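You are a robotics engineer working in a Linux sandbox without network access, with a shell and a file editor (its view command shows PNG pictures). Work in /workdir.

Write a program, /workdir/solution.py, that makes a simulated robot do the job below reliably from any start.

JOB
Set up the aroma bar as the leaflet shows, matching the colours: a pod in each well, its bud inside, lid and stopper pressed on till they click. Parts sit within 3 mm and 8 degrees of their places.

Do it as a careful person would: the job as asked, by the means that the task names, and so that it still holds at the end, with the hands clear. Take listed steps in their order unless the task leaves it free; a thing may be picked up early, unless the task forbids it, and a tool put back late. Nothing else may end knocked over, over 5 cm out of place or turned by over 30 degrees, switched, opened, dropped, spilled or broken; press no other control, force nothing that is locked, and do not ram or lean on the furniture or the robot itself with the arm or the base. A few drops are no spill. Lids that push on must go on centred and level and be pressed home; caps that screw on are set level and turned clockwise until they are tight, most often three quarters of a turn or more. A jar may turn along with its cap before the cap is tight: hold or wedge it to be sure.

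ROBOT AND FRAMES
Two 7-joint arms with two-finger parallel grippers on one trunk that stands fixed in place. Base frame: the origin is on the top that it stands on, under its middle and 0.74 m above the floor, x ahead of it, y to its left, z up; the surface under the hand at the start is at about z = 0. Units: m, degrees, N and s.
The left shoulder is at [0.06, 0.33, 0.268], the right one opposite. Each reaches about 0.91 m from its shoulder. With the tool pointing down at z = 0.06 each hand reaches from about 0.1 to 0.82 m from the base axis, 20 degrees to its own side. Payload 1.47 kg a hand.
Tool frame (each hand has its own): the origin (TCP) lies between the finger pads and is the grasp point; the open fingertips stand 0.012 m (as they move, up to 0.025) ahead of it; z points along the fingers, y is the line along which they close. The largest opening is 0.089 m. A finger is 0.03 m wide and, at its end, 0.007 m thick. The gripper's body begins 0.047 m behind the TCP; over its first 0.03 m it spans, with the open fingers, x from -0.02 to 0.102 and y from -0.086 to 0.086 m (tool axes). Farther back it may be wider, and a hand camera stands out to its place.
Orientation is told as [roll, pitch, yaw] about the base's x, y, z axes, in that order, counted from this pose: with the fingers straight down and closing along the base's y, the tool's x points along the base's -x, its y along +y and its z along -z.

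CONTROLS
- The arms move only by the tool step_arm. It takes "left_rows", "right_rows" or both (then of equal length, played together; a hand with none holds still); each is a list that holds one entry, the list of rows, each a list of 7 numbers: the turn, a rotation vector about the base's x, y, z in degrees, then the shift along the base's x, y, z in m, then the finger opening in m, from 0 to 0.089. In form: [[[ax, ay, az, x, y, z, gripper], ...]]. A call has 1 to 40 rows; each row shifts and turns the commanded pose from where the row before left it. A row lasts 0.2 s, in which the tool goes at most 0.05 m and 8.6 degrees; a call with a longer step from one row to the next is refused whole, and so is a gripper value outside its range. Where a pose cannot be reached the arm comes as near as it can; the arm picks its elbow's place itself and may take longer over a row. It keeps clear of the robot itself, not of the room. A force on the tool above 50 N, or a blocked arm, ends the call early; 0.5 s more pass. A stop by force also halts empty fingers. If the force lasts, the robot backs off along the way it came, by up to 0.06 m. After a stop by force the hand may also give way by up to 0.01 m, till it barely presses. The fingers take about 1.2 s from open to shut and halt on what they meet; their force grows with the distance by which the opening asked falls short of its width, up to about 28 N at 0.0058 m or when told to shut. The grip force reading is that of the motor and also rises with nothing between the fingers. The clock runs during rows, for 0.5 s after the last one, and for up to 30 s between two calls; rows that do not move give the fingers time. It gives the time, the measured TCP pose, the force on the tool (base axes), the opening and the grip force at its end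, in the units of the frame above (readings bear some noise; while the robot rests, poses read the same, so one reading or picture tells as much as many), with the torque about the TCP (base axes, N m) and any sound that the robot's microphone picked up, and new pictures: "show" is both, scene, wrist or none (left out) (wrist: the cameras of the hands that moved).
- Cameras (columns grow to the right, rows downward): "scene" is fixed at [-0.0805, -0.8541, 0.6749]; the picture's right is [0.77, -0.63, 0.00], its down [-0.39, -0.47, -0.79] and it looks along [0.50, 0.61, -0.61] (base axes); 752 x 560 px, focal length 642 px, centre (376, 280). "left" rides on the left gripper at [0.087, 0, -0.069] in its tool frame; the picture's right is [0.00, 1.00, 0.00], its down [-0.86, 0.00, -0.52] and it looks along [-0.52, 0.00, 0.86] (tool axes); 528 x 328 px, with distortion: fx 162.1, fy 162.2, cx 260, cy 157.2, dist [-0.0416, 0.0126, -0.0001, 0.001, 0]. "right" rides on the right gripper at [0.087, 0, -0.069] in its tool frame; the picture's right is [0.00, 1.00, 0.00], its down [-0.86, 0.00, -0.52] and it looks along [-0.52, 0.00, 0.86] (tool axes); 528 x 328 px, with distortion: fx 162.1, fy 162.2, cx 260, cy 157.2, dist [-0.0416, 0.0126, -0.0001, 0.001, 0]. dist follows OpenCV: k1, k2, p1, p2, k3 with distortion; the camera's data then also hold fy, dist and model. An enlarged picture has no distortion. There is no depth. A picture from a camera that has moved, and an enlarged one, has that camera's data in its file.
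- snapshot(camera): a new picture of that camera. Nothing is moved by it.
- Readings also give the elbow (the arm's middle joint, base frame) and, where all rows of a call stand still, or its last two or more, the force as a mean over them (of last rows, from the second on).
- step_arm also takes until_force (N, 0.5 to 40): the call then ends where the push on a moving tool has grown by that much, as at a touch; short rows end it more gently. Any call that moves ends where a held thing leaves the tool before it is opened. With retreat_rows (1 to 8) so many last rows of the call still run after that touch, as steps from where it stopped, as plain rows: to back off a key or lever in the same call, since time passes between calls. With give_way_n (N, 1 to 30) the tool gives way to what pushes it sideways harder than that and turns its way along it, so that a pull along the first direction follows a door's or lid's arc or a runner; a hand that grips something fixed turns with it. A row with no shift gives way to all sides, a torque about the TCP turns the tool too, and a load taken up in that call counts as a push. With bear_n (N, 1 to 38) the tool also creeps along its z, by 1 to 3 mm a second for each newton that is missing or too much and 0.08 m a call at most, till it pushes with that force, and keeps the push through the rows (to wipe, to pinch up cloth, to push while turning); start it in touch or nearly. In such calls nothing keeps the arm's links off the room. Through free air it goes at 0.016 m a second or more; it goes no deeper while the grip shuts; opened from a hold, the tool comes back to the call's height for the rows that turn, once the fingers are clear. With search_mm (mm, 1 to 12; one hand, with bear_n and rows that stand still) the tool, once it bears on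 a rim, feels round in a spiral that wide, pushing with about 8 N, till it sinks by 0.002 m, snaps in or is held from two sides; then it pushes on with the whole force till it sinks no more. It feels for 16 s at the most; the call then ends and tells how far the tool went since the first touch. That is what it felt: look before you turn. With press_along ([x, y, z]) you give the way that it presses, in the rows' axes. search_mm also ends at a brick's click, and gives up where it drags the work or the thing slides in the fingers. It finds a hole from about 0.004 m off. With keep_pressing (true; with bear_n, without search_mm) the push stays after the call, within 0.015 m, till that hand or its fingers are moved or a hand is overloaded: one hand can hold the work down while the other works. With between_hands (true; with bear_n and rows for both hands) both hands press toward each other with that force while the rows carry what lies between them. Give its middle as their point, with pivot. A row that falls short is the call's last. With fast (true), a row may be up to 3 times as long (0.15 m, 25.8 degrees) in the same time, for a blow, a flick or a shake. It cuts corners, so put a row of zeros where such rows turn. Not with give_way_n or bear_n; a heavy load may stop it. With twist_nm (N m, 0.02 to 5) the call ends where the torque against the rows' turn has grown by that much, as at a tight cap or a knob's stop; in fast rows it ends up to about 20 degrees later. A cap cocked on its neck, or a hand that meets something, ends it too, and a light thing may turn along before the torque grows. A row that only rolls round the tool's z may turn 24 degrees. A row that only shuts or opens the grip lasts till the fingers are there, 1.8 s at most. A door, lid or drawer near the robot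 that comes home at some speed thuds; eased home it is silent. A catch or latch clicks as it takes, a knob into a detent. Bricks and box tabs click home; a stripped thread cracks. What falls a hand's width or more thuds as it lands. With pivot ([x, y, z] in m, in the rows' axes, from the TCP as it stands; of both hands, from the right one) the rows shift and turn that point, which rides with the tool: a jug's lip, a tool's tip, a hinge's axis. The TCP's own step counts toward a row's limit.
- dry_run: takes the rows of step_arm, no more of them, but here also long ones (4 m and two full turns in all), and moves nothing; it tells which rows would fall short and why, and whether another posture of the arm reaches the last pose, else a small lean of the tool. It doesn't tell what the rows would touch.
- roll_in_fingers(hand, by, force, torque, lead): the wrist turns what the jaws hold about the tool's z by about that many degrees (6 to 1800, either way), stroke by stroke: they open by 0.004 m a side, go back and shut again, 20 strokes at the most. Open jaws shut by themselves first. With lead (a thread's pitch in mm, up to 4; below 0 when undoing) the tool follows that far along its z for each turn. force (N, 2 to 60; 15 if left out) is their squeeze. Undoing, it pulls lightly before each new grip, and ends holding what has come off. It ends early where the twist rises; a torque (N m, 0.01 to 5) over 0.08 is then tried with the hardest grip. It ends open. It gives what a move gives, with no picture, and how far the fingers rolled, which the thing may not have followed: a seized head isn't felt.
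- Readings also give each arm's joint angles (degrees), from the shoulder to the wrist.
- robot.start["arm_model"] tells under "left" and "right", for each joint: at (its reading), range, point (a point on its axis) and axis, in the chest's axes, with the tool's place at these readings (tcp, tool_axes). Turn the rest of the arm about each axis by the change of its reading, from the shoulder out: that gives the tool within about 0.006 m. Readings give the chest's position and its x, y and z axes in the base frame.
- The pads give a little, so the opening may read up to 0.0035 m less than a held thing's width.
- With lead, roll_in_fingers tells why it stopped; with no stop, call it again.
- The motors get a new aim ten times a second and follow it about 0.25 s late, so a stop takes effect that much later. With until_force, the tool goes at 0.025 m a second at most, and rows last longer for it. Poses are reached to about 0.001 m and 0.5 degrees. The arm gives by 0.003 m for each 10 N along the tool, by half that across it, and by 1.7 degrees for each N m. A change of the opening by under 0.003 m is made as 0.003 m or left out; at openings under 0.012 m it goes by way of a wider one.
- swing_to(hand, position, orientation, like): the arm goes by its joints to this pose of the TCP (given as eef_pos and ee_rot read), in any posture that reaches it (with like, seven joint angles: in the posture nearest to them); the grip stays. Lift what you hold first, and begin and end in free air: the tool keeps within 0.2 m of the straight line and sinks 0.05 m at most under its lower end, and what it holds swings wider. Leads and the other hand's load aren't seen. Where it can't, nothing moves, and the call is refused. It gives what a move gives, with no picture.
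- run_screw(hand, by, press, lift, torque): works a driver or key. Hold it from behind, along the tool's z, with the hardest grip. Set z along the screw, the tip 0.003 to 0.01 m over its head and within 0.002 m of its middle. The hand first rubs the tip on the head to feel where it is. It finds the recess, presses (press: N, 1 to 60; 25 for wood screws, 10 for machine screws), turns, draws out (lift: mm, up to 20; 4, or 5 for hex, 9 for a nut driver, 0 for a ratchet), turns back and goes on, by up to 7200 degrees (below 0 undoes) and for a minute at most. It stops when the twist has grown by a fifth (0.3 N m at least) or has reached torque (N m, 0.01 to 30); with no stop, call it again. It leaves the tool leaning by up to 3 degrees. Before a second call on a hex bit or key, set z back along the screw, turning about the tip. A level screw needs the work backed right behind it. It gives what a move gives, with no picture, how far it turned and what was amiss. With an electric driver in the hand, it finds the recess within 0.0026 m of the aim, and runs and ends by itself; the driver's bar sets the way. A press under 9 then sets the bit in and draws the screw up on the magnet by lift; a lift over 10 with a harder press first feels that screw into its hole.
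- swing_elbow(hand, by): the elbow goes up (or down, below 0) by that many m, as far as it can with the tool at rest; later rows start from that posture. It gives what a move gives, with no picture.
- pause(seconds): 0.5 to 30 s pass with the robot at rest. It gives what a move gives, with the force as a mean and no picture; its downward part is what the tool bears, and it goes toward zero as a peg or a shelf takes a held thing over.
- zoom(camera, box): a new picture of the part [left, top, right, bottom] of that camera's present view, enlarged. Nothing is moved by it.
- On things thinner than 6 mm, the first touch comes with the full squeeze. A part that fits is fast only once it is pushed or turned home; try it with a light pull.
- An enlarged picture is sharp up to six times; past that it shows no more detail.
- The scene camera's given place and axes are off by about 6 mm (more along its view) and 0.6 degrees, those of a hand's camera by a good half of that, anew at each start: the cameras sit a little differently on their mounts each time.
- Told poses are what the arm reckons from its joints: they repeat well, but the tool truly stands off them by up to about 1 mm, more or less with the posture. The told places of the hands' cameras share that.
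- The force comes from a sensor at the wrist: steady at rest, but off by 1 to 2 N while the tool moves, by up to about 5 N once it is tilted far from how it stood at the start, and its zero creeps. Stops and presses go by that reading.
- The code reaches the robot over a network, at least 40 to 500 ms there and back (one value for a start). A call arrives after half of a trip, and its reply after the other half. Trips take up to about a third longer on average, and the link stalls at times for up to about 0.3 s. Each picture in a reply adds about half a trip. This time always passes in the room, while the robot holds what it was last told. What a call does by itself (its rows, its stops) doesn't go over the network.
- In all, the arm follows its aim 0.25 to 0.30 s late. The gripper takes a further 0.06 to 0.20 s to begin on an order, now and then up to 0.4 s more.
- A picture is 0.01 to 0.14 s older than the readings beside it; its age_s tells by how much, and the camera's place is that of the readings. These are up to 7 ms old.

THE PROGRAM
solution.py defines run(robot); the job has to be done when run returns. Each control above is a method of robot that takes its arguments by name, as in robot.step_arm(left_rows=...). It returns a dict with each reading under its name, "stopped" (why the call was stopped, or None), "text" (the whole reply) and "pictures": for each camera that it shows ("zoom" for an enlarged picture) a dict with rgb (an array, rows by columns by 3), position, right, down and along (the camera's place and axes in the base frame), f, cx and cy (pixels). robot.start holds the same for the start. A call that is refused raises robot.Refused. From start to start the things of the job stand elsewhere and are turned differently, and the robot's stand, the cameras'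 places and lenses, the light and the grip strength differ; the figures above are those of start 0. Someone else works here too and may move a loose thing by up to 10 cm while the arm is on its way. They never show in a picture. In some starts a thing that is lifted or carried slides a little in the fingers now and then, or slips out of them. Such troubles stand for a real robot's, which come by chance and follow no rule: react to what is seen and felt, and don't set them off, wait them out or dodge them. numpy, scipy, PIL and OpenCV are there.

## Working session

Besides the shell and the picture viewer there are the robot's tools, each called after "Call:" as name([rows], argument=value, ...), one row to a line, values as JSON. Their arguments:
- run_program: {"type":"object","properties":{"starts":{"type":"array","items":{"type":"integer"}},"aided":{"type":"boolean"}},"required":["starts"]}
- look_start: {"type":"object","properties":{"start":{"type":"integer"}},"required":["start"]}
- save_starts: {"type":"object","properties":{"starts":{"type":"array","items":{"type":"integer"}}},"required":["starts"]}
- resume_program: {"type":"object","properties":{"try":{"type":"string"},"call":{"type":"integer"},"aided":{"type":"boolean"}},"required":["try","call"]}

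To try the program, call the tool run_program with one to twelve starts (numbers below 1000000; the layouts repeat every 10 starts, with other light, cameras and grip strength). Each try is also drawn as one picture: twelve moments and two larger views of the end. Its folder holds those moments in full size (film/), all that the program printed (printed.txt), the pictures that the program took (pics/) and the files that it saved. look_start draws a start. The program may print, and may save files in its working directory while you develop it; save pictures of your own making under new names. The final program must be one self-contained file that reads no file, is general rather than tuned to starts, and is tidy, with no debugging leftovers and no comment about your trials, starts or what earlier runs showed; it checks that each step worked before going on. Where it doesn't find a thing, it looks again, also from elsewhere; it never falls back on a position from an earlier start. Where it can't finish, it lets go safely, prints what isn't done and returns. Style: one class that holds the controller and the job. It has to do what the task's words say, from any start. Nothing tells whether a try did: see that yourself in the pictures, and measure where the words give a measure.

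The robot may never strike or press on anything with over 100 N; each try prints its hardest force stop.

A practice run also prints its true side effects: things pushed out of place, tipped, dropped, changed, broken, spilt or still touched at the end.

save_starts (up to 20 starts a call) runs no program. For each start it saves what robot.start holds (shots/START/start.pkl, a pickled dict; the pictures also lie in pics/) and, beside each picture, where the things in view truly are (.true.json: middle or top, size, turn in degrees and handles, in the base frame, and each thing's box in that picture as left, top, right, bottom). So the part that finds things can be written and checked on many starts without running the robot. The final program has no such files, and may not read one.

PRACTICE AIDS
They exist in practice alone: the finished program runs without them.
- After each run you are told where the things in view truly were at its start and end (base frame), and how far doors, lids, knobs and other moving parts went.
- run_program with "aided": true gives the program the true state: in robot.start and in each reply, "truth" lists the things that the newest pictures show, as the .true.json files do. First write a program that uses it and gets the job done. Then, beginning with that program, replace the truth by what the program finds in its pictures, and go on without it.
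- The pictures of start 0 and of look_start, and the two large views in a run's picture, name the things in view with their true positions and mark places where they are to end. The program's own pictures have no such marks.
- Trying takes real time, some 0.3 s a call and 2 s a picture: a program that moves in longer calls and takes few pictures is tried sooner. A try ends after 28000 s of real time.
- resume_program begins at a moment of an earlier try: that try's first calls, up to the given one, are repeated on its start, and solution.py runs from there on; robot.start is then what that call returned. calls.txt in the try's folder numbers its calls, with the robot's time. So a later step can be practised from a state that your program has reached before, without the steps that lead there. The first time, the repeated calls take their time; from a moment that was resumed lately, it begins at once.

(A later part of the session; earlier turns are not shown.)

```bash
        super().calibrate();m=s.mount_error[s.hand];s.L('calib',s.hand,mm(m[:3]),np.degrees(m[3:]).round(2))
    def fit_plinth(s,*a,**k):
        p,sh=super().fit_plinth(*a,**k);t=s.tr('plinth',p);s.L('  plinth',mm(p[:2]),round(p[2],2),sh.round(2),t and (t['centre'],t['yaw']));return p,sh
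    @tag
    def track_plinth(s,*a,**k): return super().track_plinth(*a,**k)
    @tag
    def locate(s,p,*a,**k):
        r=super().locate(p,*a,**k);s.L('locate',p.name,s.cmp(p,p.pose));return r
    def find_part(s,p,v,*a,**k):
        r=super().find_part(p,v,*a,**k)
        if len(v)<5 and (not r or r.score<0.6 or len(v)<2): s.L('  find',p.name,len(v),s.cmp(p,r))
        return r
    @tag
    def take(s,p,m):
        s.L('  take',m.hand,'cost %.1f'%m.cost,'tilt %.0f -> %.0f'%(s.tilt_of(-m.poses[0][1][:,2]),s.tilt_of(-m.set_down[:,2])),'spot',mm(m.held.centre),'goal',mm(m.goal),m.joints.round().tolist())
        super().take(p,m);s.L('  held',mm(s.held.centre),s.inhand(),'cmd',s.opening[s.hand],s.reading('width'),s.reading('grip_force'))
    def inhand(s):
        tcp,fr=s.tool_pose(s.hand);t=s.tr(s.held.part.kind,tcp)
        return t and ('true',mm(fr.T@(t['centre']-tcp)),t['tilt'])
    @tag
    def check_grip(s,*a,**k):
        r=super().check_grip(*a,**k)
        if r is not None and hasattr(r,'centre'): s.L('  grip',mm(r.centre),r.axis.round(2),round(r.score,2),s.inhand(),s.reading('width'),s.reading('grip_force'))
        else: s.L('  grip',r,mm(s.held.centre),s.held.axis.round(2),s.inhand(),s.reading('width'),s.reading('grip_force'))
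        return r
    def lower(s,t,*a,**k):
        r=super().lower(t,*a,**k);s.L('  lower',mm(s.reading('eef_pos')-t));return r
    def push(s,*a,**k):
        z=s.reading('eef_pos');r=super().push(*a,**k);s.L('  push',a[0],mm(s.reading('eef_pos')-z),'z',s.reading('eef_pos')[2],s.clicked);return r
    @tag
    def seen_in_place(s,p,*a,**k):
        r=super().seen_in_place(p,*a,**k);q=r if hasattr(r,'centre') else p.pose
        s.L('  inplace',p.name,bool(r),q and mm(q.centre-s.seat_of(p).centre),s.cmp(p,q));return r
    @tag
    def install(s,p):
        t=time.process_time();r=super().install(p);s.L('INSTALLED' if p.placed else 'FAILED',p.name,'cpu %.1f'%(time.process_time()-t));return r
def run(robot):
    spy=Spy(robot);spy.tags=[];job=spy.job=JOB(spy)
    try: job.run()
    finally:
        pickle.dump(spy.pics,open('pics.pkl','wb'))
JOB=Dbg
E
cat core.py dbg.py > solution.py; echo "
class T(Dbg):
    def run(s): s.prepare(); s.survey(); s.calibrate()
JOB=T" >> solution.py; python3 -c "import ast;ast.parse(open('solution.py').read())"; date
```

```text
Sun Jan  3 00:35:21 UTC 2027
```

Call:
run_program(starts=[9], aided=true)

```text
start 9: the program ran to its end; ended at 76 s after 43 calls; force stops 0; side effects: none; picture: runs/014_start9/film.png
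truly, at the start (base frame, m): aroma plinth middle [0.348, -0.217, 0.014], turned -34.0 degrees; aroma pod middle [0.123, -0.058, 0.024], turned -156.0 degrees; sample bud middle [0.443, -0.096, 0.014], turned 26.0 degrees; aroma pod middle [0.305, 0.099, 0.024], turned -133.0 degrees; sample bud middle [0.375, -0.004, 0.014], turned 38.0 degrees; aroma pod middle [0.188, 0.042, 0.024], turned -47.0 degrees; sample bud middle [0.409, -0.05, 0.014], turned 50.0 degrees; pod lid middle [0.74, -0.398, 0.007], turned -9.0 degrees; pod stopper middle [0.515, -0.404, 0.011], turned 151.0 degrees; pod lid middle [0.538, -0.318, 0.007], turned -45.0 degrees; pod stopper middle [0.446, -0.411, 0.011], turned -101.0 degrees; pod lid middle [0.638, -0.335, 0.007], turned -159.0 degrees; pod stopper middle [0.499, -0.207, 0.011], turned 160.0 degrees; leaflet middle [0.583, 0.052, 0.133], turned -47.0 degrees; sample dish middle [0.409, -0.05, 0.006], turned -54.0 degrees; stopper block middle [0.545, -0.184, 0.008], turned -45.0 degrees
truly, at the end (base frame, m): aroma plinth middle [0.348, -0.217, 0.014], turned -34.0 degrees; aroma pod middle [0.123, -0.058, 0.024], turned -156.0 degrees; sample bud middle [0.443, -0.096, 0.014], turned 26.0 degrees; aroma pod middle [0.305, 0.099, 0.024], turned -133.0 degrees; sample bud middle [0.375, -0.004, 0.014], turned 38.0 degrees; aroma pod middle [0.188, 0.042, 0.024], turned -47.0 degrees; sample bud middle [0.409, -0.05, 0.014], turned 50.0 degrees; pod lid middle [0.74, -0.398, 0.007], turned -9.0 degrees; pod stopper middle [0.515, -0.404, 0.011], turned 151.0 degrees; pod lid middle [0.538, -0.318, 0.007], turned -45.0 degrees; pod stopper middle [0.446, -0.411, 0.011], turned -101.0 degrees; pod lid middle [0.638, -0.335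, 0.007], turned -159.0 degrees; pod stopper middle [0.499, -0.207, 0.011], turned 160.0 degrees; stopper block middle [0.545, -0.184, 0.008], turned -45.0 degrees; sample dish middle [0.409, -0.05, 0.006], turned -54.0 degrees; leaflet middle [0.583, 0.052, 0.133], turned -47.0 degrees
```

```bash
cd /workdir; d=$(ls -d runs/* | tail -1); ls $d; cat $d/log.txt
```

```text
calls.txt
film
film.png
log.txt
pics
pics.pkl
printed.txt
solution.py
[33 43s] survey cpu 20.2 {'plinth': [0.347, -0.219, 325.2], 'leaflet': [0.515, -0.016, -47.0], 'block': [0.54, -0.185, 133.0], 'dish': [0.408, -0.049, 126.3]} [[0.12, -0.05], [0.25, 0.41], [0.31, 0.1], [0.35, 0.33], [0.37, -0.18], [0.37, -0.17], [0.19, 0.04], [0.41, -0.33]]
    sv green pod [737.5, -398.6, 24.0] tilt 0 hd -60 sc 0.75 | err [432.5, -497.6, -0.0] true tilt 0 yaw -133.0
    sv orange pod [535.4, -318.9, 24.0] tilt 0 hd -0 sc 0.75 | err [230.4, -417.9, -0.0] true tilt 0 yaw -133.0
    sv violet pod [634.9, -336.3, 24.0] tilt 0 hd -142 sc 0.71 | err [329.9, -435.3, 0.0] true tilt 0 yaw -133.0
    sv green bud [443.6, -95.5, 10.0] tilt 90 hd 28 sc 0.80 | err [0.6, 0.5, -4.0] true tilt 0 yaw 26.0
    sv orange bud [374.4, -5.3, 17.3] tilt 122 hd 16 sc 0.74 | err [-0.6, -1.3, 3.3] true tilt 0 yaw 38.0
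    sv violet bud [406.7, -49.2, 18.0] tilt 180 hd -59 sc 0.75 | err [-2.3, 0.8, 4.0] true tilt 0 yaw 50.0
    sv green lid [737.2, -399.8, 7.0] tilt 0 hd 1 sc 0.87 | err [-2.8, -1.8, -0.0] true tilt 0 yaw -9.0
    sv orange lid [536.2, -319.5, 7.0] tilt 180 hd 39 sc 0.84 | err [-1.8, -1.5, -0.0] true tilt 0 yaw -45.0
    sv violet lid [635.9, -336.3, 7.0] tilt 0 hd -53 sc 0.89 | err [-2.1, -1.3, -0.0] true tilt 0 yaw -159.0
    sv green stopper [513.8, -405.5, 10.5] tilt 0 hd -81 sc 0.88 | err [-1.2, -1.5, -0.5] true tilt 0 yaw 151.0
    sv orange stopper [444.5, -410.5, 10.5] tilt 180 hd -121 sc 0.95 | err [-1.5, 0.5, -0.5] true tilt 0 yaw -101.0
    sv violet stopper [497.7, -207.6, 10.5] tilt 0 hd -3 sc 0.85 | err [-1.3, -0.6, -0.5] true tilt 0 yaw 160.0
[43 75s]   plinth [347.6, -217.3] -34.27 [0.99 0.99 0.99 0.99] ([0.348, -0.217, 0.014], -34.0)
[43 75s] calib right [-1.9, 1.2, -2.8] [ 0.27  0.28 -0.28]
```

```bash
cd /workdir && wc -l *.py && sed -n 1,420p core.py
```

```text
  1250 core.py
    93 dbg.py
    21 geo.py
    48 kin.py
    52 lib0.py
    14 mont.py
  1347 solution.py
    13 tr.py
  2838 total
"""Sets up the aroma bar: pods into the wells, then buds, lids and stoppers, colour by colour.

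Everything is found in the hand cameras' pictures. Each part is looked at, moved and looked at
again until it is seen in its place; lids and stoppers must also have been heard to click.
Units: m, degrees, N. A part's pose is its middle and its axis of symmetry.
"""
from itertools import combinations, product
from types import SimpleNamespace as Record

import cv2
import numpy as np
from scipy.spatial.transform import Rotation

HANDS = {"left": 1, "right": -1}
UP = np.array([0.0, 0.0, 1.0])
TOOL_DOWN = np.diag([-1.0, 1.0, -1.0])
YAWS = np.arange(0.0, 360.0, 15.0)
FULL_OPENING = 0.089
FINGER_HALF_WIDTH = 0.015
HIGH = 0.38

# The plinth: where each colour's well lies along it, and the heights of its top and of a pod's rim.
WELLS = {"green": -0.095, "orange": 0.0, "violet": 0.095}
WELL_Y, LABEL_Y, LABEL_HALF = 0.012, -0.040, (0.036, 0.012)
PLINTH_TOP, POD_RIM = 0.028, 0.066

# Half sizes of the flat things; the leaflet's half width, the length of its face and its lean.
SLABS = {"plinth": (0.150, 0.058, 0.014), "block": (0.070, 0.025, 0.008), "dish": (0.100, 0.040, 0.0055)}
DISH_FLOOR = 0.004
LEAFLET_HALF, LEAFLET_FACE, LEAFLET_LEAN = 0.21, 0.297, 27.0

# The parts, in the leaflet's order. outline: (radius, height) profiles of the coloured pieces;
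# wall: the stretch of the axis where the pads can hold; tilt and seat: the axis's angle from the
# vertical and the middle's height when in place; reach: how far the fingertips may then stand
# below the middle.
KINDS = {
    "pod": Record(radius=0.028, half=0.024, wall=(-0.022, 0.016), tilt=0, seat=0.042, reach=0.008,
                  outline=[[(0.0265, -0.024), (0.028, -0.0225), (0.028, -0.009)]]),
    "bud": Record(radius=0.010, half=0.018, wall=(-0.010, 0.010), tilt=90, seat=0.043, reach=0.006,
                  outline=[[(0.003, -0.018), (0.008, -0.011), (0.008, 0.011), (0.003, 0.018)]]),
    "lid": Record(radius=0.029, half=0.007, wall=(-0.007, 0.0055), tilt=0, seat=0.067, reach=0.005,
                  outline=[[(0.029, -0.007), (0.029, 0.0055), (0.0275, 0.007)]]),
    "stopper": Record(radius=0.010, half=0.0105, wall=(-0.0035, 0.0085), tilt=0, seat=0.0775, reach=0.003,
                      outline=[[(0.010, -0.0035), (0.010, 0.0085), (0.008, 0.0105)],
                               [(0.0045, -0.0105), (0.0055, -0.009), (0.0055, -0.0035)]]),
}
LID_WINDOW, LID_UNDERSIDE = 0.0205, -0.001
CLICKING = ("lid", "stopper")

# Hue and half width of each colour layer of a picture.
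HUES = {"green": (98, 28), "orange": (12, 17), "violet": (268, 36), "wood": (37, 11),
        "green bud": (84, 24), "orange bud": (27, 8), "violet bud": (281, 30)}


class AromaBar:
    """The controller and the job."""

    def __init__(self, robot):
        self.robot = robot
        self.state = dict(robot.start)
        self.arms, self.lenses = {}, {}
        for hand in HANDS:
            arm = {key: np.array(value, float) for key, value in robot.start["arm_model"][hand].items()}
            for key in ("point", "tcp"):
                arm[key] = arm[key] + robot.start["chest position"]
            self.arms[hand] = Record(**arm)
            picture = robot.start["pictures"][hand]
            tcp, frame = self.tool_pose(hand)
            self.lenses[hand] = Record(
                place=frame.T @ (picture["position"] - tcp), axes=frame.T @ self.picture_axes(picture),
                f=picture["f"], middle=np.array([picture["cx"], picture["cy"]]),
                size=np.array(picture["rgb"].shape[1::-1]), radial=picture.get("dist", (0, 0))[:2])
        self.mount_error = {hand: np.zeros(6) for hand in HANDS}
        self.calibrated = set()
        self.aim = {hand: self.tool_pose(hand)[0] for hand in HANDS}
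        self.opening = {hand: FULL_OPENING for hand in HANDS}
        self.hand = None
        self.held = None
        self.clicked = False
        self.flats = {}
        self.clutter = []
        self.table = None
        self.parts = [Record(kind=kind, colour=colour, shape=shape, name=f"{colour} {kind}",
                             layer=f"{colour} bud" if kind == "bud" else colour, pose=None, placed=False)
                      for kind, shape in KINDS.items() for colour in WELLS]

    # ---------------------------------------------------------------- geometry

    @staticmethod
    def turn(axis, degrees):
        """Rotation matrix (or a stack of them) about a unit axis."""
        return Rotation.from_rotvec(np.multiply.outer(np.radians(degrees), axis)).as_matrix()

    @staticmethod
    def unit(vector):
        return vector / np.maximum(np.linalg.norm(vector, axis=-1, keepdims=True), 1e-12)

    @staticmethod
    def tilt_of(axis):
        return np.degrees(np.arccos(np.clip(axis[..., 2], -1, 1)))

    @staticmethod
    def heading_of(vector):
        return np.degrees(np.arctan2(vector[..., 1], vector[..., 0]))

    @staticmethod
    def tip_length(opening):
        """How far the fingertips stand ahead of the TCP; the linkage swings them along an arc."""
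        return np.sqrt(0.0547 ** 2 - (0.035 - (FULL_OPENING - opening) / 2) ** 2) - 0.030

    @staticmethod
    def rings(profile, count=40):
        """Points of the circles (radius, height) about the z axis."""
        angle = np.linspace(0, 2 * np.pi, count, endpoint=False)
        return np.vstack([np.c_[r * np.cos(angle), r * np.sin(angle), np.full(count, z)] for r, z in profile])

    def frame_of(self, axis):
        """A frame whose z is this axis and whose y is level."""
        return self.turn(UP, self.heading_of(axis)) @ self.turn([0, 1, 0], self.tilt_of(axis))

    def tool_frame(self, yaw, pitch=0.0):
        """The tool pointing down, pitched about its closing line (above 0 lifts the camera)."""
        return self.turn(UP, yaw) @ TOOL_DOWN @ self.turn([0, 1, 0], pitch)

    def rest_height(self, part, axis):
        """Height of a part's middle over what it lies on."""
        shape = part.shape
        if part.kind in CLICKING:
            profile = sum(shape.outline, [])
        else:
            profile = [(shape.radius, -shape.half), (shape.radius, shape.half)]
        return max(r * np.hypot(*axis[:2]) - z * axis[2] for r, z in profile)

    def on_flat(self, name, local):
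        """A point given in the frame of the plinth, dish, block or leaflet, in the base frame."""
        x, y, yaw = self.flats[name]
        return self.turn(UP, yaw) @ np.asarray(local, float) + [x, y, 0]

    def seat_of(self, part):
        """The pose that a part is to end in."""
        centre = self.on_flat("plinth", [WELLS[part.colour], WELL_Y, part.shape.seat])
        lengthwise = self.turn(UP, self.flats["plinth"][2])[:, 0]
        return Record(centre=centre, axis=lengthwise if part.shape.tilt else UP)

    # ---------------------------------------------------------------- the arms and the room

    def chain(self, hand, joints):
        """Points and axes of the joints, TCP and tool frame for each row of joint angles."""
        arm = self.arms[hand]
        frame, shift = np.tile(np.eye(3), (len(joints), 1, 1)), np.zeros((len(joints), 3))
        points, axes = [], []
        for point, axis, angles in zip(arm.point, arm.axis, (joints - arm.at).T):
            points.append(frame @ point + shift)
            axes.append(frame @ axis)
            frame = frame @ self.turn(axis, angles)
            shift = points[-1] - frame @ point
        return np.stack(points, 1), np.stack(axes, 1), frame @ arm.tcp + shift, frame @ arm.tool_axes.T

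    def postures(self, hand, tcps, frames):
        """Elbow-up joint angles for tool poses, and how awkward each is (infinite: out of reach)."""
        arm = self.arms[hand]
        joints = np.tile([0.0, 0.0, 0.0, 115.0, 0.0, 65.0, 0.0], (len(tcps), 1))
        joints[:, 0] = self.heading_of(tcps - 0.25 * frames[:, :, 2] - arm.point[0]) * arm.axis[0, 2]
        free = [0, 1, 3, 4, 5]
        for _ in range(16):
            points, axes, tcp, frame = self.chain(hand, joints)
            along = frame[:, :, 2]
            slopes = np.concatenate([np.cross(axes, tcp[:, None] - points),
                                     0.3 * np.cross(axes, along[:, None])], 2)[:, free]
            miss = np.concatenate([tcps - tcp, 0.3 * (frames[:, :, 2] - along)], 1)
            if np.abs(miss).max() < 1e-4:
                break
            step = np.linalg.solve(slopes @ slopes.transpose(0, 2, 1) + 1e-4 * np.eye(5),
                                   slopes @ miss[..., None])[..., 0]
            joints[:, free] += np.degrees(step / np.maximum(1, np.abs(step).max(1, keepdims=True) / 0.35))
        now, wanted = frame[:, :, 0], frames[:, :, 0]
        joints[:, 6] = np.degrees(np.arctan2((np.cross(now, wanted) * axes[:, 6]).sum(1), (now * wanted).sum(1)))
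        room = np.minimum(joints - arm.range[:, 0], arm.range[:, 1] - joints).min(1) - 3
        room = np.minimum(room, np.minimum(joints[:, 3] - 45, joints[:, 5] - 12))
        reached = (np.linalg.norm(miss, axis=1) < 0.001) & (room > 0)
        return joints, np.where(reached, np.maximum(0, 1 - room / 10), np.inf)

    def arm_balls(self, hand, joints):
        """Balls (middles, radii) that cover the links from the shoulder to the wrist."""
        points, axes, _, _ = self.chain(hand, joints)
        shoulder, elbow, wrist = points[:, 1], points[:, 3], points[:, 5]
        upper = self.unit(points[:, 2] - shoulder)
        fore = axes[:, 4] * np.sign(((elbow - wrist) * axes[:, 4]).sum(1, keepdims=True))
        middles = [shoulder + 0.07 * axes[:, 1] + s * upper for s in (0.0, 0.06, 0.12)]
        middles += [shoulder + s * upper for s in (0.14, 0.21, 0.28)]
        middles += [elbow + s * axes[:, 3] for s in (-0.06, 0.0, 0.06)]
        middles += [wrist + s * axes[:, 5] + t * fore for s in (-0.055, 0.0, 0.055) for t in (0.0, 0.07)]
        middles += [wrist + s * fore for s in (0.14, 0.21)]
        return np.stack(middles, 1), np.array([0.055] * 9 + [0.048] * 8)

    def hand_balls(self, opening):
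        """Balls (x, y, z, radius) in the tool frame that cover the fingers, gripper and camera."""
        tip, pad = self.tip_length(opening), opening / 2
        side = [(x, pad + 0.0035, tip - 0.0045, 0.005) for x in (-0.011, -0.004, 0.004, 0.011)]
        side += [(x, pad + 0.0035, tip - back, 0.005) for x in (-0.011, 0.011) for back in (0.012, 0.021, 0.03)]
        side += [(0, pad + 0.006, tip - back, 0.009) for back in (0.018, 0.03)]
        side += [(x, pad + 0.007, tip - 0.045, 0.011) for x in (-0.008, 0.008)]
        side += [(0, pad + 0.022, tip - 0.06, 0.016), (0, pad + 0.032, tip - 0.075, 0.016),
                 (0, 0.028, -0.07, 0.03), (0, 0.018, -0.1, 0.04)]
        body = [(0, 0, z, 0.05) for z in (-0.14, -0.18, -0.22, -0.255)]
        body += [(0, 0, -0.07, 0.03), (-0.043, 0, -0.105, 0.028), (0.06, 0, -0.105, 0.02), (0.094, 0, -0.08, 0.029)]
        return np.array(side + [(x, -y, z, r) for x, y, z, r in side] + body)

    def part_balls(self, part, pose):
        """Balls (x, y, z, radius) that cover a part."""
        radius, half = part.shape.radius - 0.005, part.shape.half - 0.005
        middles = self.rings([(radius, -half), (radius, half)], 10) @ self.frame_of(pose.axis).T + pose.centre
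        return np.c_[middles, np.full(len(middles), 0.007)]

    def solids(self, without=None):
        """The things on the table as (middle, frame, half sizes); two half sizes mean a cylinder."""
        found = [(np.append(spot, 0.024), np.eye(3), (0.036, 0.024)) for spot in self.clutter]
        for name, (_, _, yaw) in self.flats.items():
            frame = self.turn(UP, yaw)
            if name == "leaflet":
                lean = self.turn([1, 0, 0], 90 - LEAFLET_LEAN)
                middle = self.on_flat(name, lean @ [0, LEAFLET_FACE / 2, -0.05])
                found.append((middle, frame @ lean, (LEAFLET_HALF + 0.005, LEAFLET_FACE / 2 + 0.01, 0.055)))
            elif name == "dish":
                x, y, z = SLABS[name]
                found.append((self.on_flat(name, [0, 0, 0]), frame, (x, y, DISH_FLOOR)))
                for side in (-1, 1):
                    found.append((self.on_flat(name, [side * (x - 0.003), 0, z]), frame, (0.003, y, z)))
                    found.append((self.on_flat(name, [0, side * (y - 0.003), z]), frame, (x, 0.003, z)))
            else:
                found.append((self.on_flat(name, [0, 0, SLABS[name][2]]), frame, SLABS[name]))
        for part in self.parts:
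            pose = self.seat_of(part) if part.placed else part.pose
            if pose and part is not without:
                found.append((pose.centre, self.frame_of(pose.axis), (part.shape.radius, part.shape.half)))
        return found

    def robot_solids(self):
        """The trunk's foot, plate and mast, and the arms' columns."""
        level, mast = np.eye(3), self.turn([0, 1, 0], -15)
        found = [(np.array([-0.005, 0, 0.04]), level, (0.055, 0.04)),
                 (np.array([-0.02, 0, 0.088]), level, (0.095, 0.028, 0.011)),
                 (0.1 * UP + 0.4 * mast[:, 2], mast, (0.025, 0.4))]
        for arm in self.arms.values():
            x, y, _ = arm.point[0]
            found += [(np.array([x, y, 0.16]), level, (0.055, 0.16)), (np.array([x, y, 0]), level, (0.066, 0.012))]
        return found

    @staticmethod
    def distance(points, solids):
        """Distance from each point to the nearest solid, below 0 inside it."""
        nearest = np.full(points.shape[:-1], np.inf)
        for middle, frame, half in solids:
            local = np.abs((points - middle) @ frame)
            if len(half) == 2:
                local = np.stack([np.hypot(local[..., 0], local[..., 1]), local[..., 2]], -1)
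            over = local - half
            nearest = np.minimum(nearest, np.linalg.norm(np.maximum(over, 0), axis=-1) + np.minimum(over.max(-1), 0))
        return nearest

    def clearance(self, hand, joints, tcps, frames, balls, without=None):
        """The least gap between the arm, with these balls at its tool, and everything else."""
        other = next(name for name in HANDS if name != hand)
        middles, radii = self.arm_balls(other, self.joints(other)[None])
        things = self.solids(without) + [(m, np.eye(3), (r, 0.8 * r)) for m, r in zip(middles[0], radii)]
        tool = tcps[:, None] + balls[:, :3] @ frames.transpose(0, 2, 1)
        gaps = self.distance(tool, things + self.robot_solids()) - balls[:, 3]
        over_table = (tool[..., 2] - balls[:, 3])[:, balls[:, 3] > 0.01]
        links, radii = self.arm_balls(hand, joints)
        link_gaps = self.distance(links, things + self.robot_solids()[:3]) - radii
        return np.concatenate([gaps, over_table, link_gaps, links[..., 2] - radii], 1).min(1)

    def best_choice(self, hand, stages, start=None, extra=0.0):
        """The cheapest of several ways to pass through some stages, or None.

        A stage is (TCPs, tool frames, opening, the part that may be touched), one pose a choice.
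        """
        cost = np.zeros(len(stages[0][0])) + extra
        if start is None:
            start = self.joints(hand)
            cost += 0.0 if hand == self.hand else 0.6
        for tcps, frames, opening, without in stages:
            joints, strain = self.postures(hand, tcps, frames)
            gap = self.clearance(hand, joints, tcps, frames, self.hand_balls(opening), without)
            cost += strain + np.where(gap > 0, 2 * np.maximum(0, 1 - gap / 0.015), np.inf)
            cost += np.abs(joints - start).max(1) / 240
            start = joints
            if not np.isfinite(cost).any():
                return None
        best = int(np.argmin(cost))
        return Record(hand=hand, index=best, cost=cost[best], joints=joints[best],
                      poses=[(tcps[best], frames[best]) for tcps, frames, _, _ in stages])

    @staticmethod
    def cheapest(choices):
        return min(filter(None, choices), key=lambda choice: choice.cost, default=None)

    def safe_height(self):
        """The height above which fingers and loads pass over all but the leaflet."""
        tops = [part.shape.seat + part.shape.half for part in self.parts if part.placed]
        return max(tops + [0.05]) + 0.012

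    # ---------------------------------------------------------------- moving

    def tool_pose(self, hand):
        turned = Rotation.from_euler("xyz", self.state[f"{hand}_ee_rot"], degrees=True).as_matrix()
        return np.array(self.state[f"{hand}_eef_pos"]), turned @ TOOL_DOWN

    def joints(self, hand):
        return np.array(self.state[f"{hand}_joint angles"])

    def reading(self, name):
        return np.array(self.state[f"{self.hand}_{name}"])

    def take_reply(self, reply, target):
        """Keeps a move's readings, raises if the load is lost, and tells why the move ended early."""
        self.state.update(reply)
        self.clicked |= any(sound in str(reply.get("heard")) for sound in ("snap", "click"))
        ended = reply["stopped"] or ("out of reach" if "out of reach" in reply["text"] else "")
        self.aim[self.hand] = self.reading("eef_pos") if ended else np.array(target, float)
        if self.held and not self.holds(self.held.part):
            part, self.held = self.held.part, None
            part.pose = Record(centre=np.append(self.reading("eef_pos")[:2], part.shape.half), axis=UP)
            raise RuntimeError("it slipped out of the fingers")
        return ended

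    def holds(self, part):
        if part.kind == "bud":
            return self.reading("grip_force") > 0.5 or self.reading("width") > self.opening[self.hand] + 0.0008
        return self.reading("width") > self.opening[self.hand] + 0.003

    def set_opening(self, opening):
        self.opening[self.hand] = opening = float(np.clip(opening, 0, FULL_OPENING))
        reply = self.robot.step_arm(**{f"{self.hand}_rows": [[[0, 0, 0, 0, 0, 0, opening]]]})
        self.take_reply(reply, self.aim[self.hand])

    def shift(self, target, stride=0.02, **stops):
        """Moves the tool straight to a point and tells why it ended early, if it did."""
        for _ in range(3):
            way = target - self.aim[self.hand]
            count = int(np.clip(np.ceil(np.linalg.norm(way) / stride), 1, 40))
            rows = [[0, 0, 0, *(way / count).tolist(), self.opening[self.hand]]] * count
            ended = self.take_reply(self.robot.step_arm(**{f"{self.hand}_rows": [rows]}, **stops), target)
            if "left the tool" not in ended:
                break
        return ended

    def swing(self, tcp, frame, joints):
        orientation = Rotation.from_matrix(frame @ TOOL_DOWN).as_euler("xyz", degrees=True)
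        for _ in range(3):
            reply = self.robot.swing_to(hand=self.hand, position=tcp.tolist(),
                                        orientation=orientation.tolist(), like=joints.tolist())
            ended = self.take_reply(reply, tcp)
            if "left the tool" not in ended:
                break
        if ended:
            raise RuntimeError(f"the arm was stopped on its way ({ended})")

    def load_balls(self):
        """The balls of the hand as it is now, with what it holds."""
        balls = self.hand_balls(max(self.opening[self.hand], float(self.reading("width"))))
        return np.vstack([balls, self.part_balls(self.held.part, self.held)]) if self.held else balls

    def lifted(self, tcps, frames, balls, least=0.0):
        """The TCPs raised until all the balls are at a safe height, and by at least so much."""
        lowest = (tcps[..., 2:] + frames[..., 2, :] @ balls[:, :3].T - balls[:, 3]).min(-1)
        return tcps + np.multiply.outer(np.maximum(self.safe_height() - lowest, least), UP)

    def rise(self, least=0.0):
        tcp, frame = self.aim[self.hand], self.tool_pose(self.hand)[1]
        target = self.lifted(tcp, frame, self.load_balls(), least)
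        if target[2] > tcp[2] + 0.002:
            self.shift(target)

    def leg(self, start, end):
        """Short joint swings, at an even climb, from one (TCP, frame, joints) to another; None if blocked."""
        count = int(np.ceil(max(np.linalg.norm(end[0] - start[0]) / 0.3, abs(end[2][0] - start[2][0]) / 60, 1)))
        stops = [end]
        if count > 1:
            _, _, tcps, frames = self.chain(self.hand, np.linspace(start[2], end[2], count + 1)[1:-1])
            tcps[:, 2] = np.linspace(start[0][2], end[0][2], count + 1)[1:-1]
            joints, strain = self.postures(self.hand, tcps, frames)
            if not np.isfinite(strain).all():
                return None
            stops = list(zip(tcps, frames, joints)) + stops
        corners = [start[2]] + [stop[2] for stop in stops]
        path = np.vstack([np.linspace(a, b, int(np.abs(b - a).max() / 2.5) + 3) for a, b in zip(corners, corners[1:])])
        _, _, tcps, frames = self.chain(self.hand, path)
        balls = self.load_balls()
        gap = self.clearance(self.hand, path, tcps, frames, balls, self.held and self.held.part)
        too_low = (self.lifted(tcps, frames, balls) - tcps)[:, 2]
        clear = gap.min() > min(0.008, gap[0] - 0.003, max(gap[-1], 0) - 0.003)
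        return stops if clear and too_low.max() < max(too_low[0], too_low[-1]) + 0.008 else None

    def detours(self, tcp, frame):
        """Free poses (TCP, frame, joints) above a pose or at a middling reach, to go round things."""
        foot = self.arms[self.hand].point[0] * [1, 1, 0]
        outward = (tcp - foot) * [1, 1, 0]
        reach = np.linalg.norm(outward)
        level = self.tool_frame(self.heading_of(frame[:, 1]) - 90)
        poses = [(tcp + 0.05 * UP, frame)]
        for radius, height in product((np.clip(reach, 0.3, 0.6), 0.28, 0.42), (tcp[2] + 0.01, 0.2, HIGH)):
            poses.append((foot + outward * radius / reach + height * UP, level))
        tcps, frames = map(np.array, zip(*poses))
        joints, strain = self.postures(self.hand, tcps, frames)
        gap = self.clearance(self.hand, joints, tcps, frames, self.load_balls(), self.held and self.held.part)
        return [pose for pose, free in zip(zip(tcps, frames, joints), np.isfinite(strain) & (gap > 0.01)) if free]

    def travel(self, tcp, frame):
        """Takes the working hand to a pose in free air by the shortest clear way."""
        self.rise()
        start = (*self.tool_pose(self.hand), self.joints(self.hand))
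        end = (tcp, frame, self.postures(self.hand, tcp[None], frame[None])[0][0])

        def routes():
            yield [start, end]
            ways = [[start, *filter(None, pair), end]
                    for pair in product([None] + self.detours(*start[:2]), [None] + self.detours(tcp, frame))]
            yield from sorted(ways[1:], key=lambda way: sum(
                0.05 + np.linalg.norm((b[0] - a[0]) * [1, 1, 2]) for a, b in zip(way, way[1:])))
```

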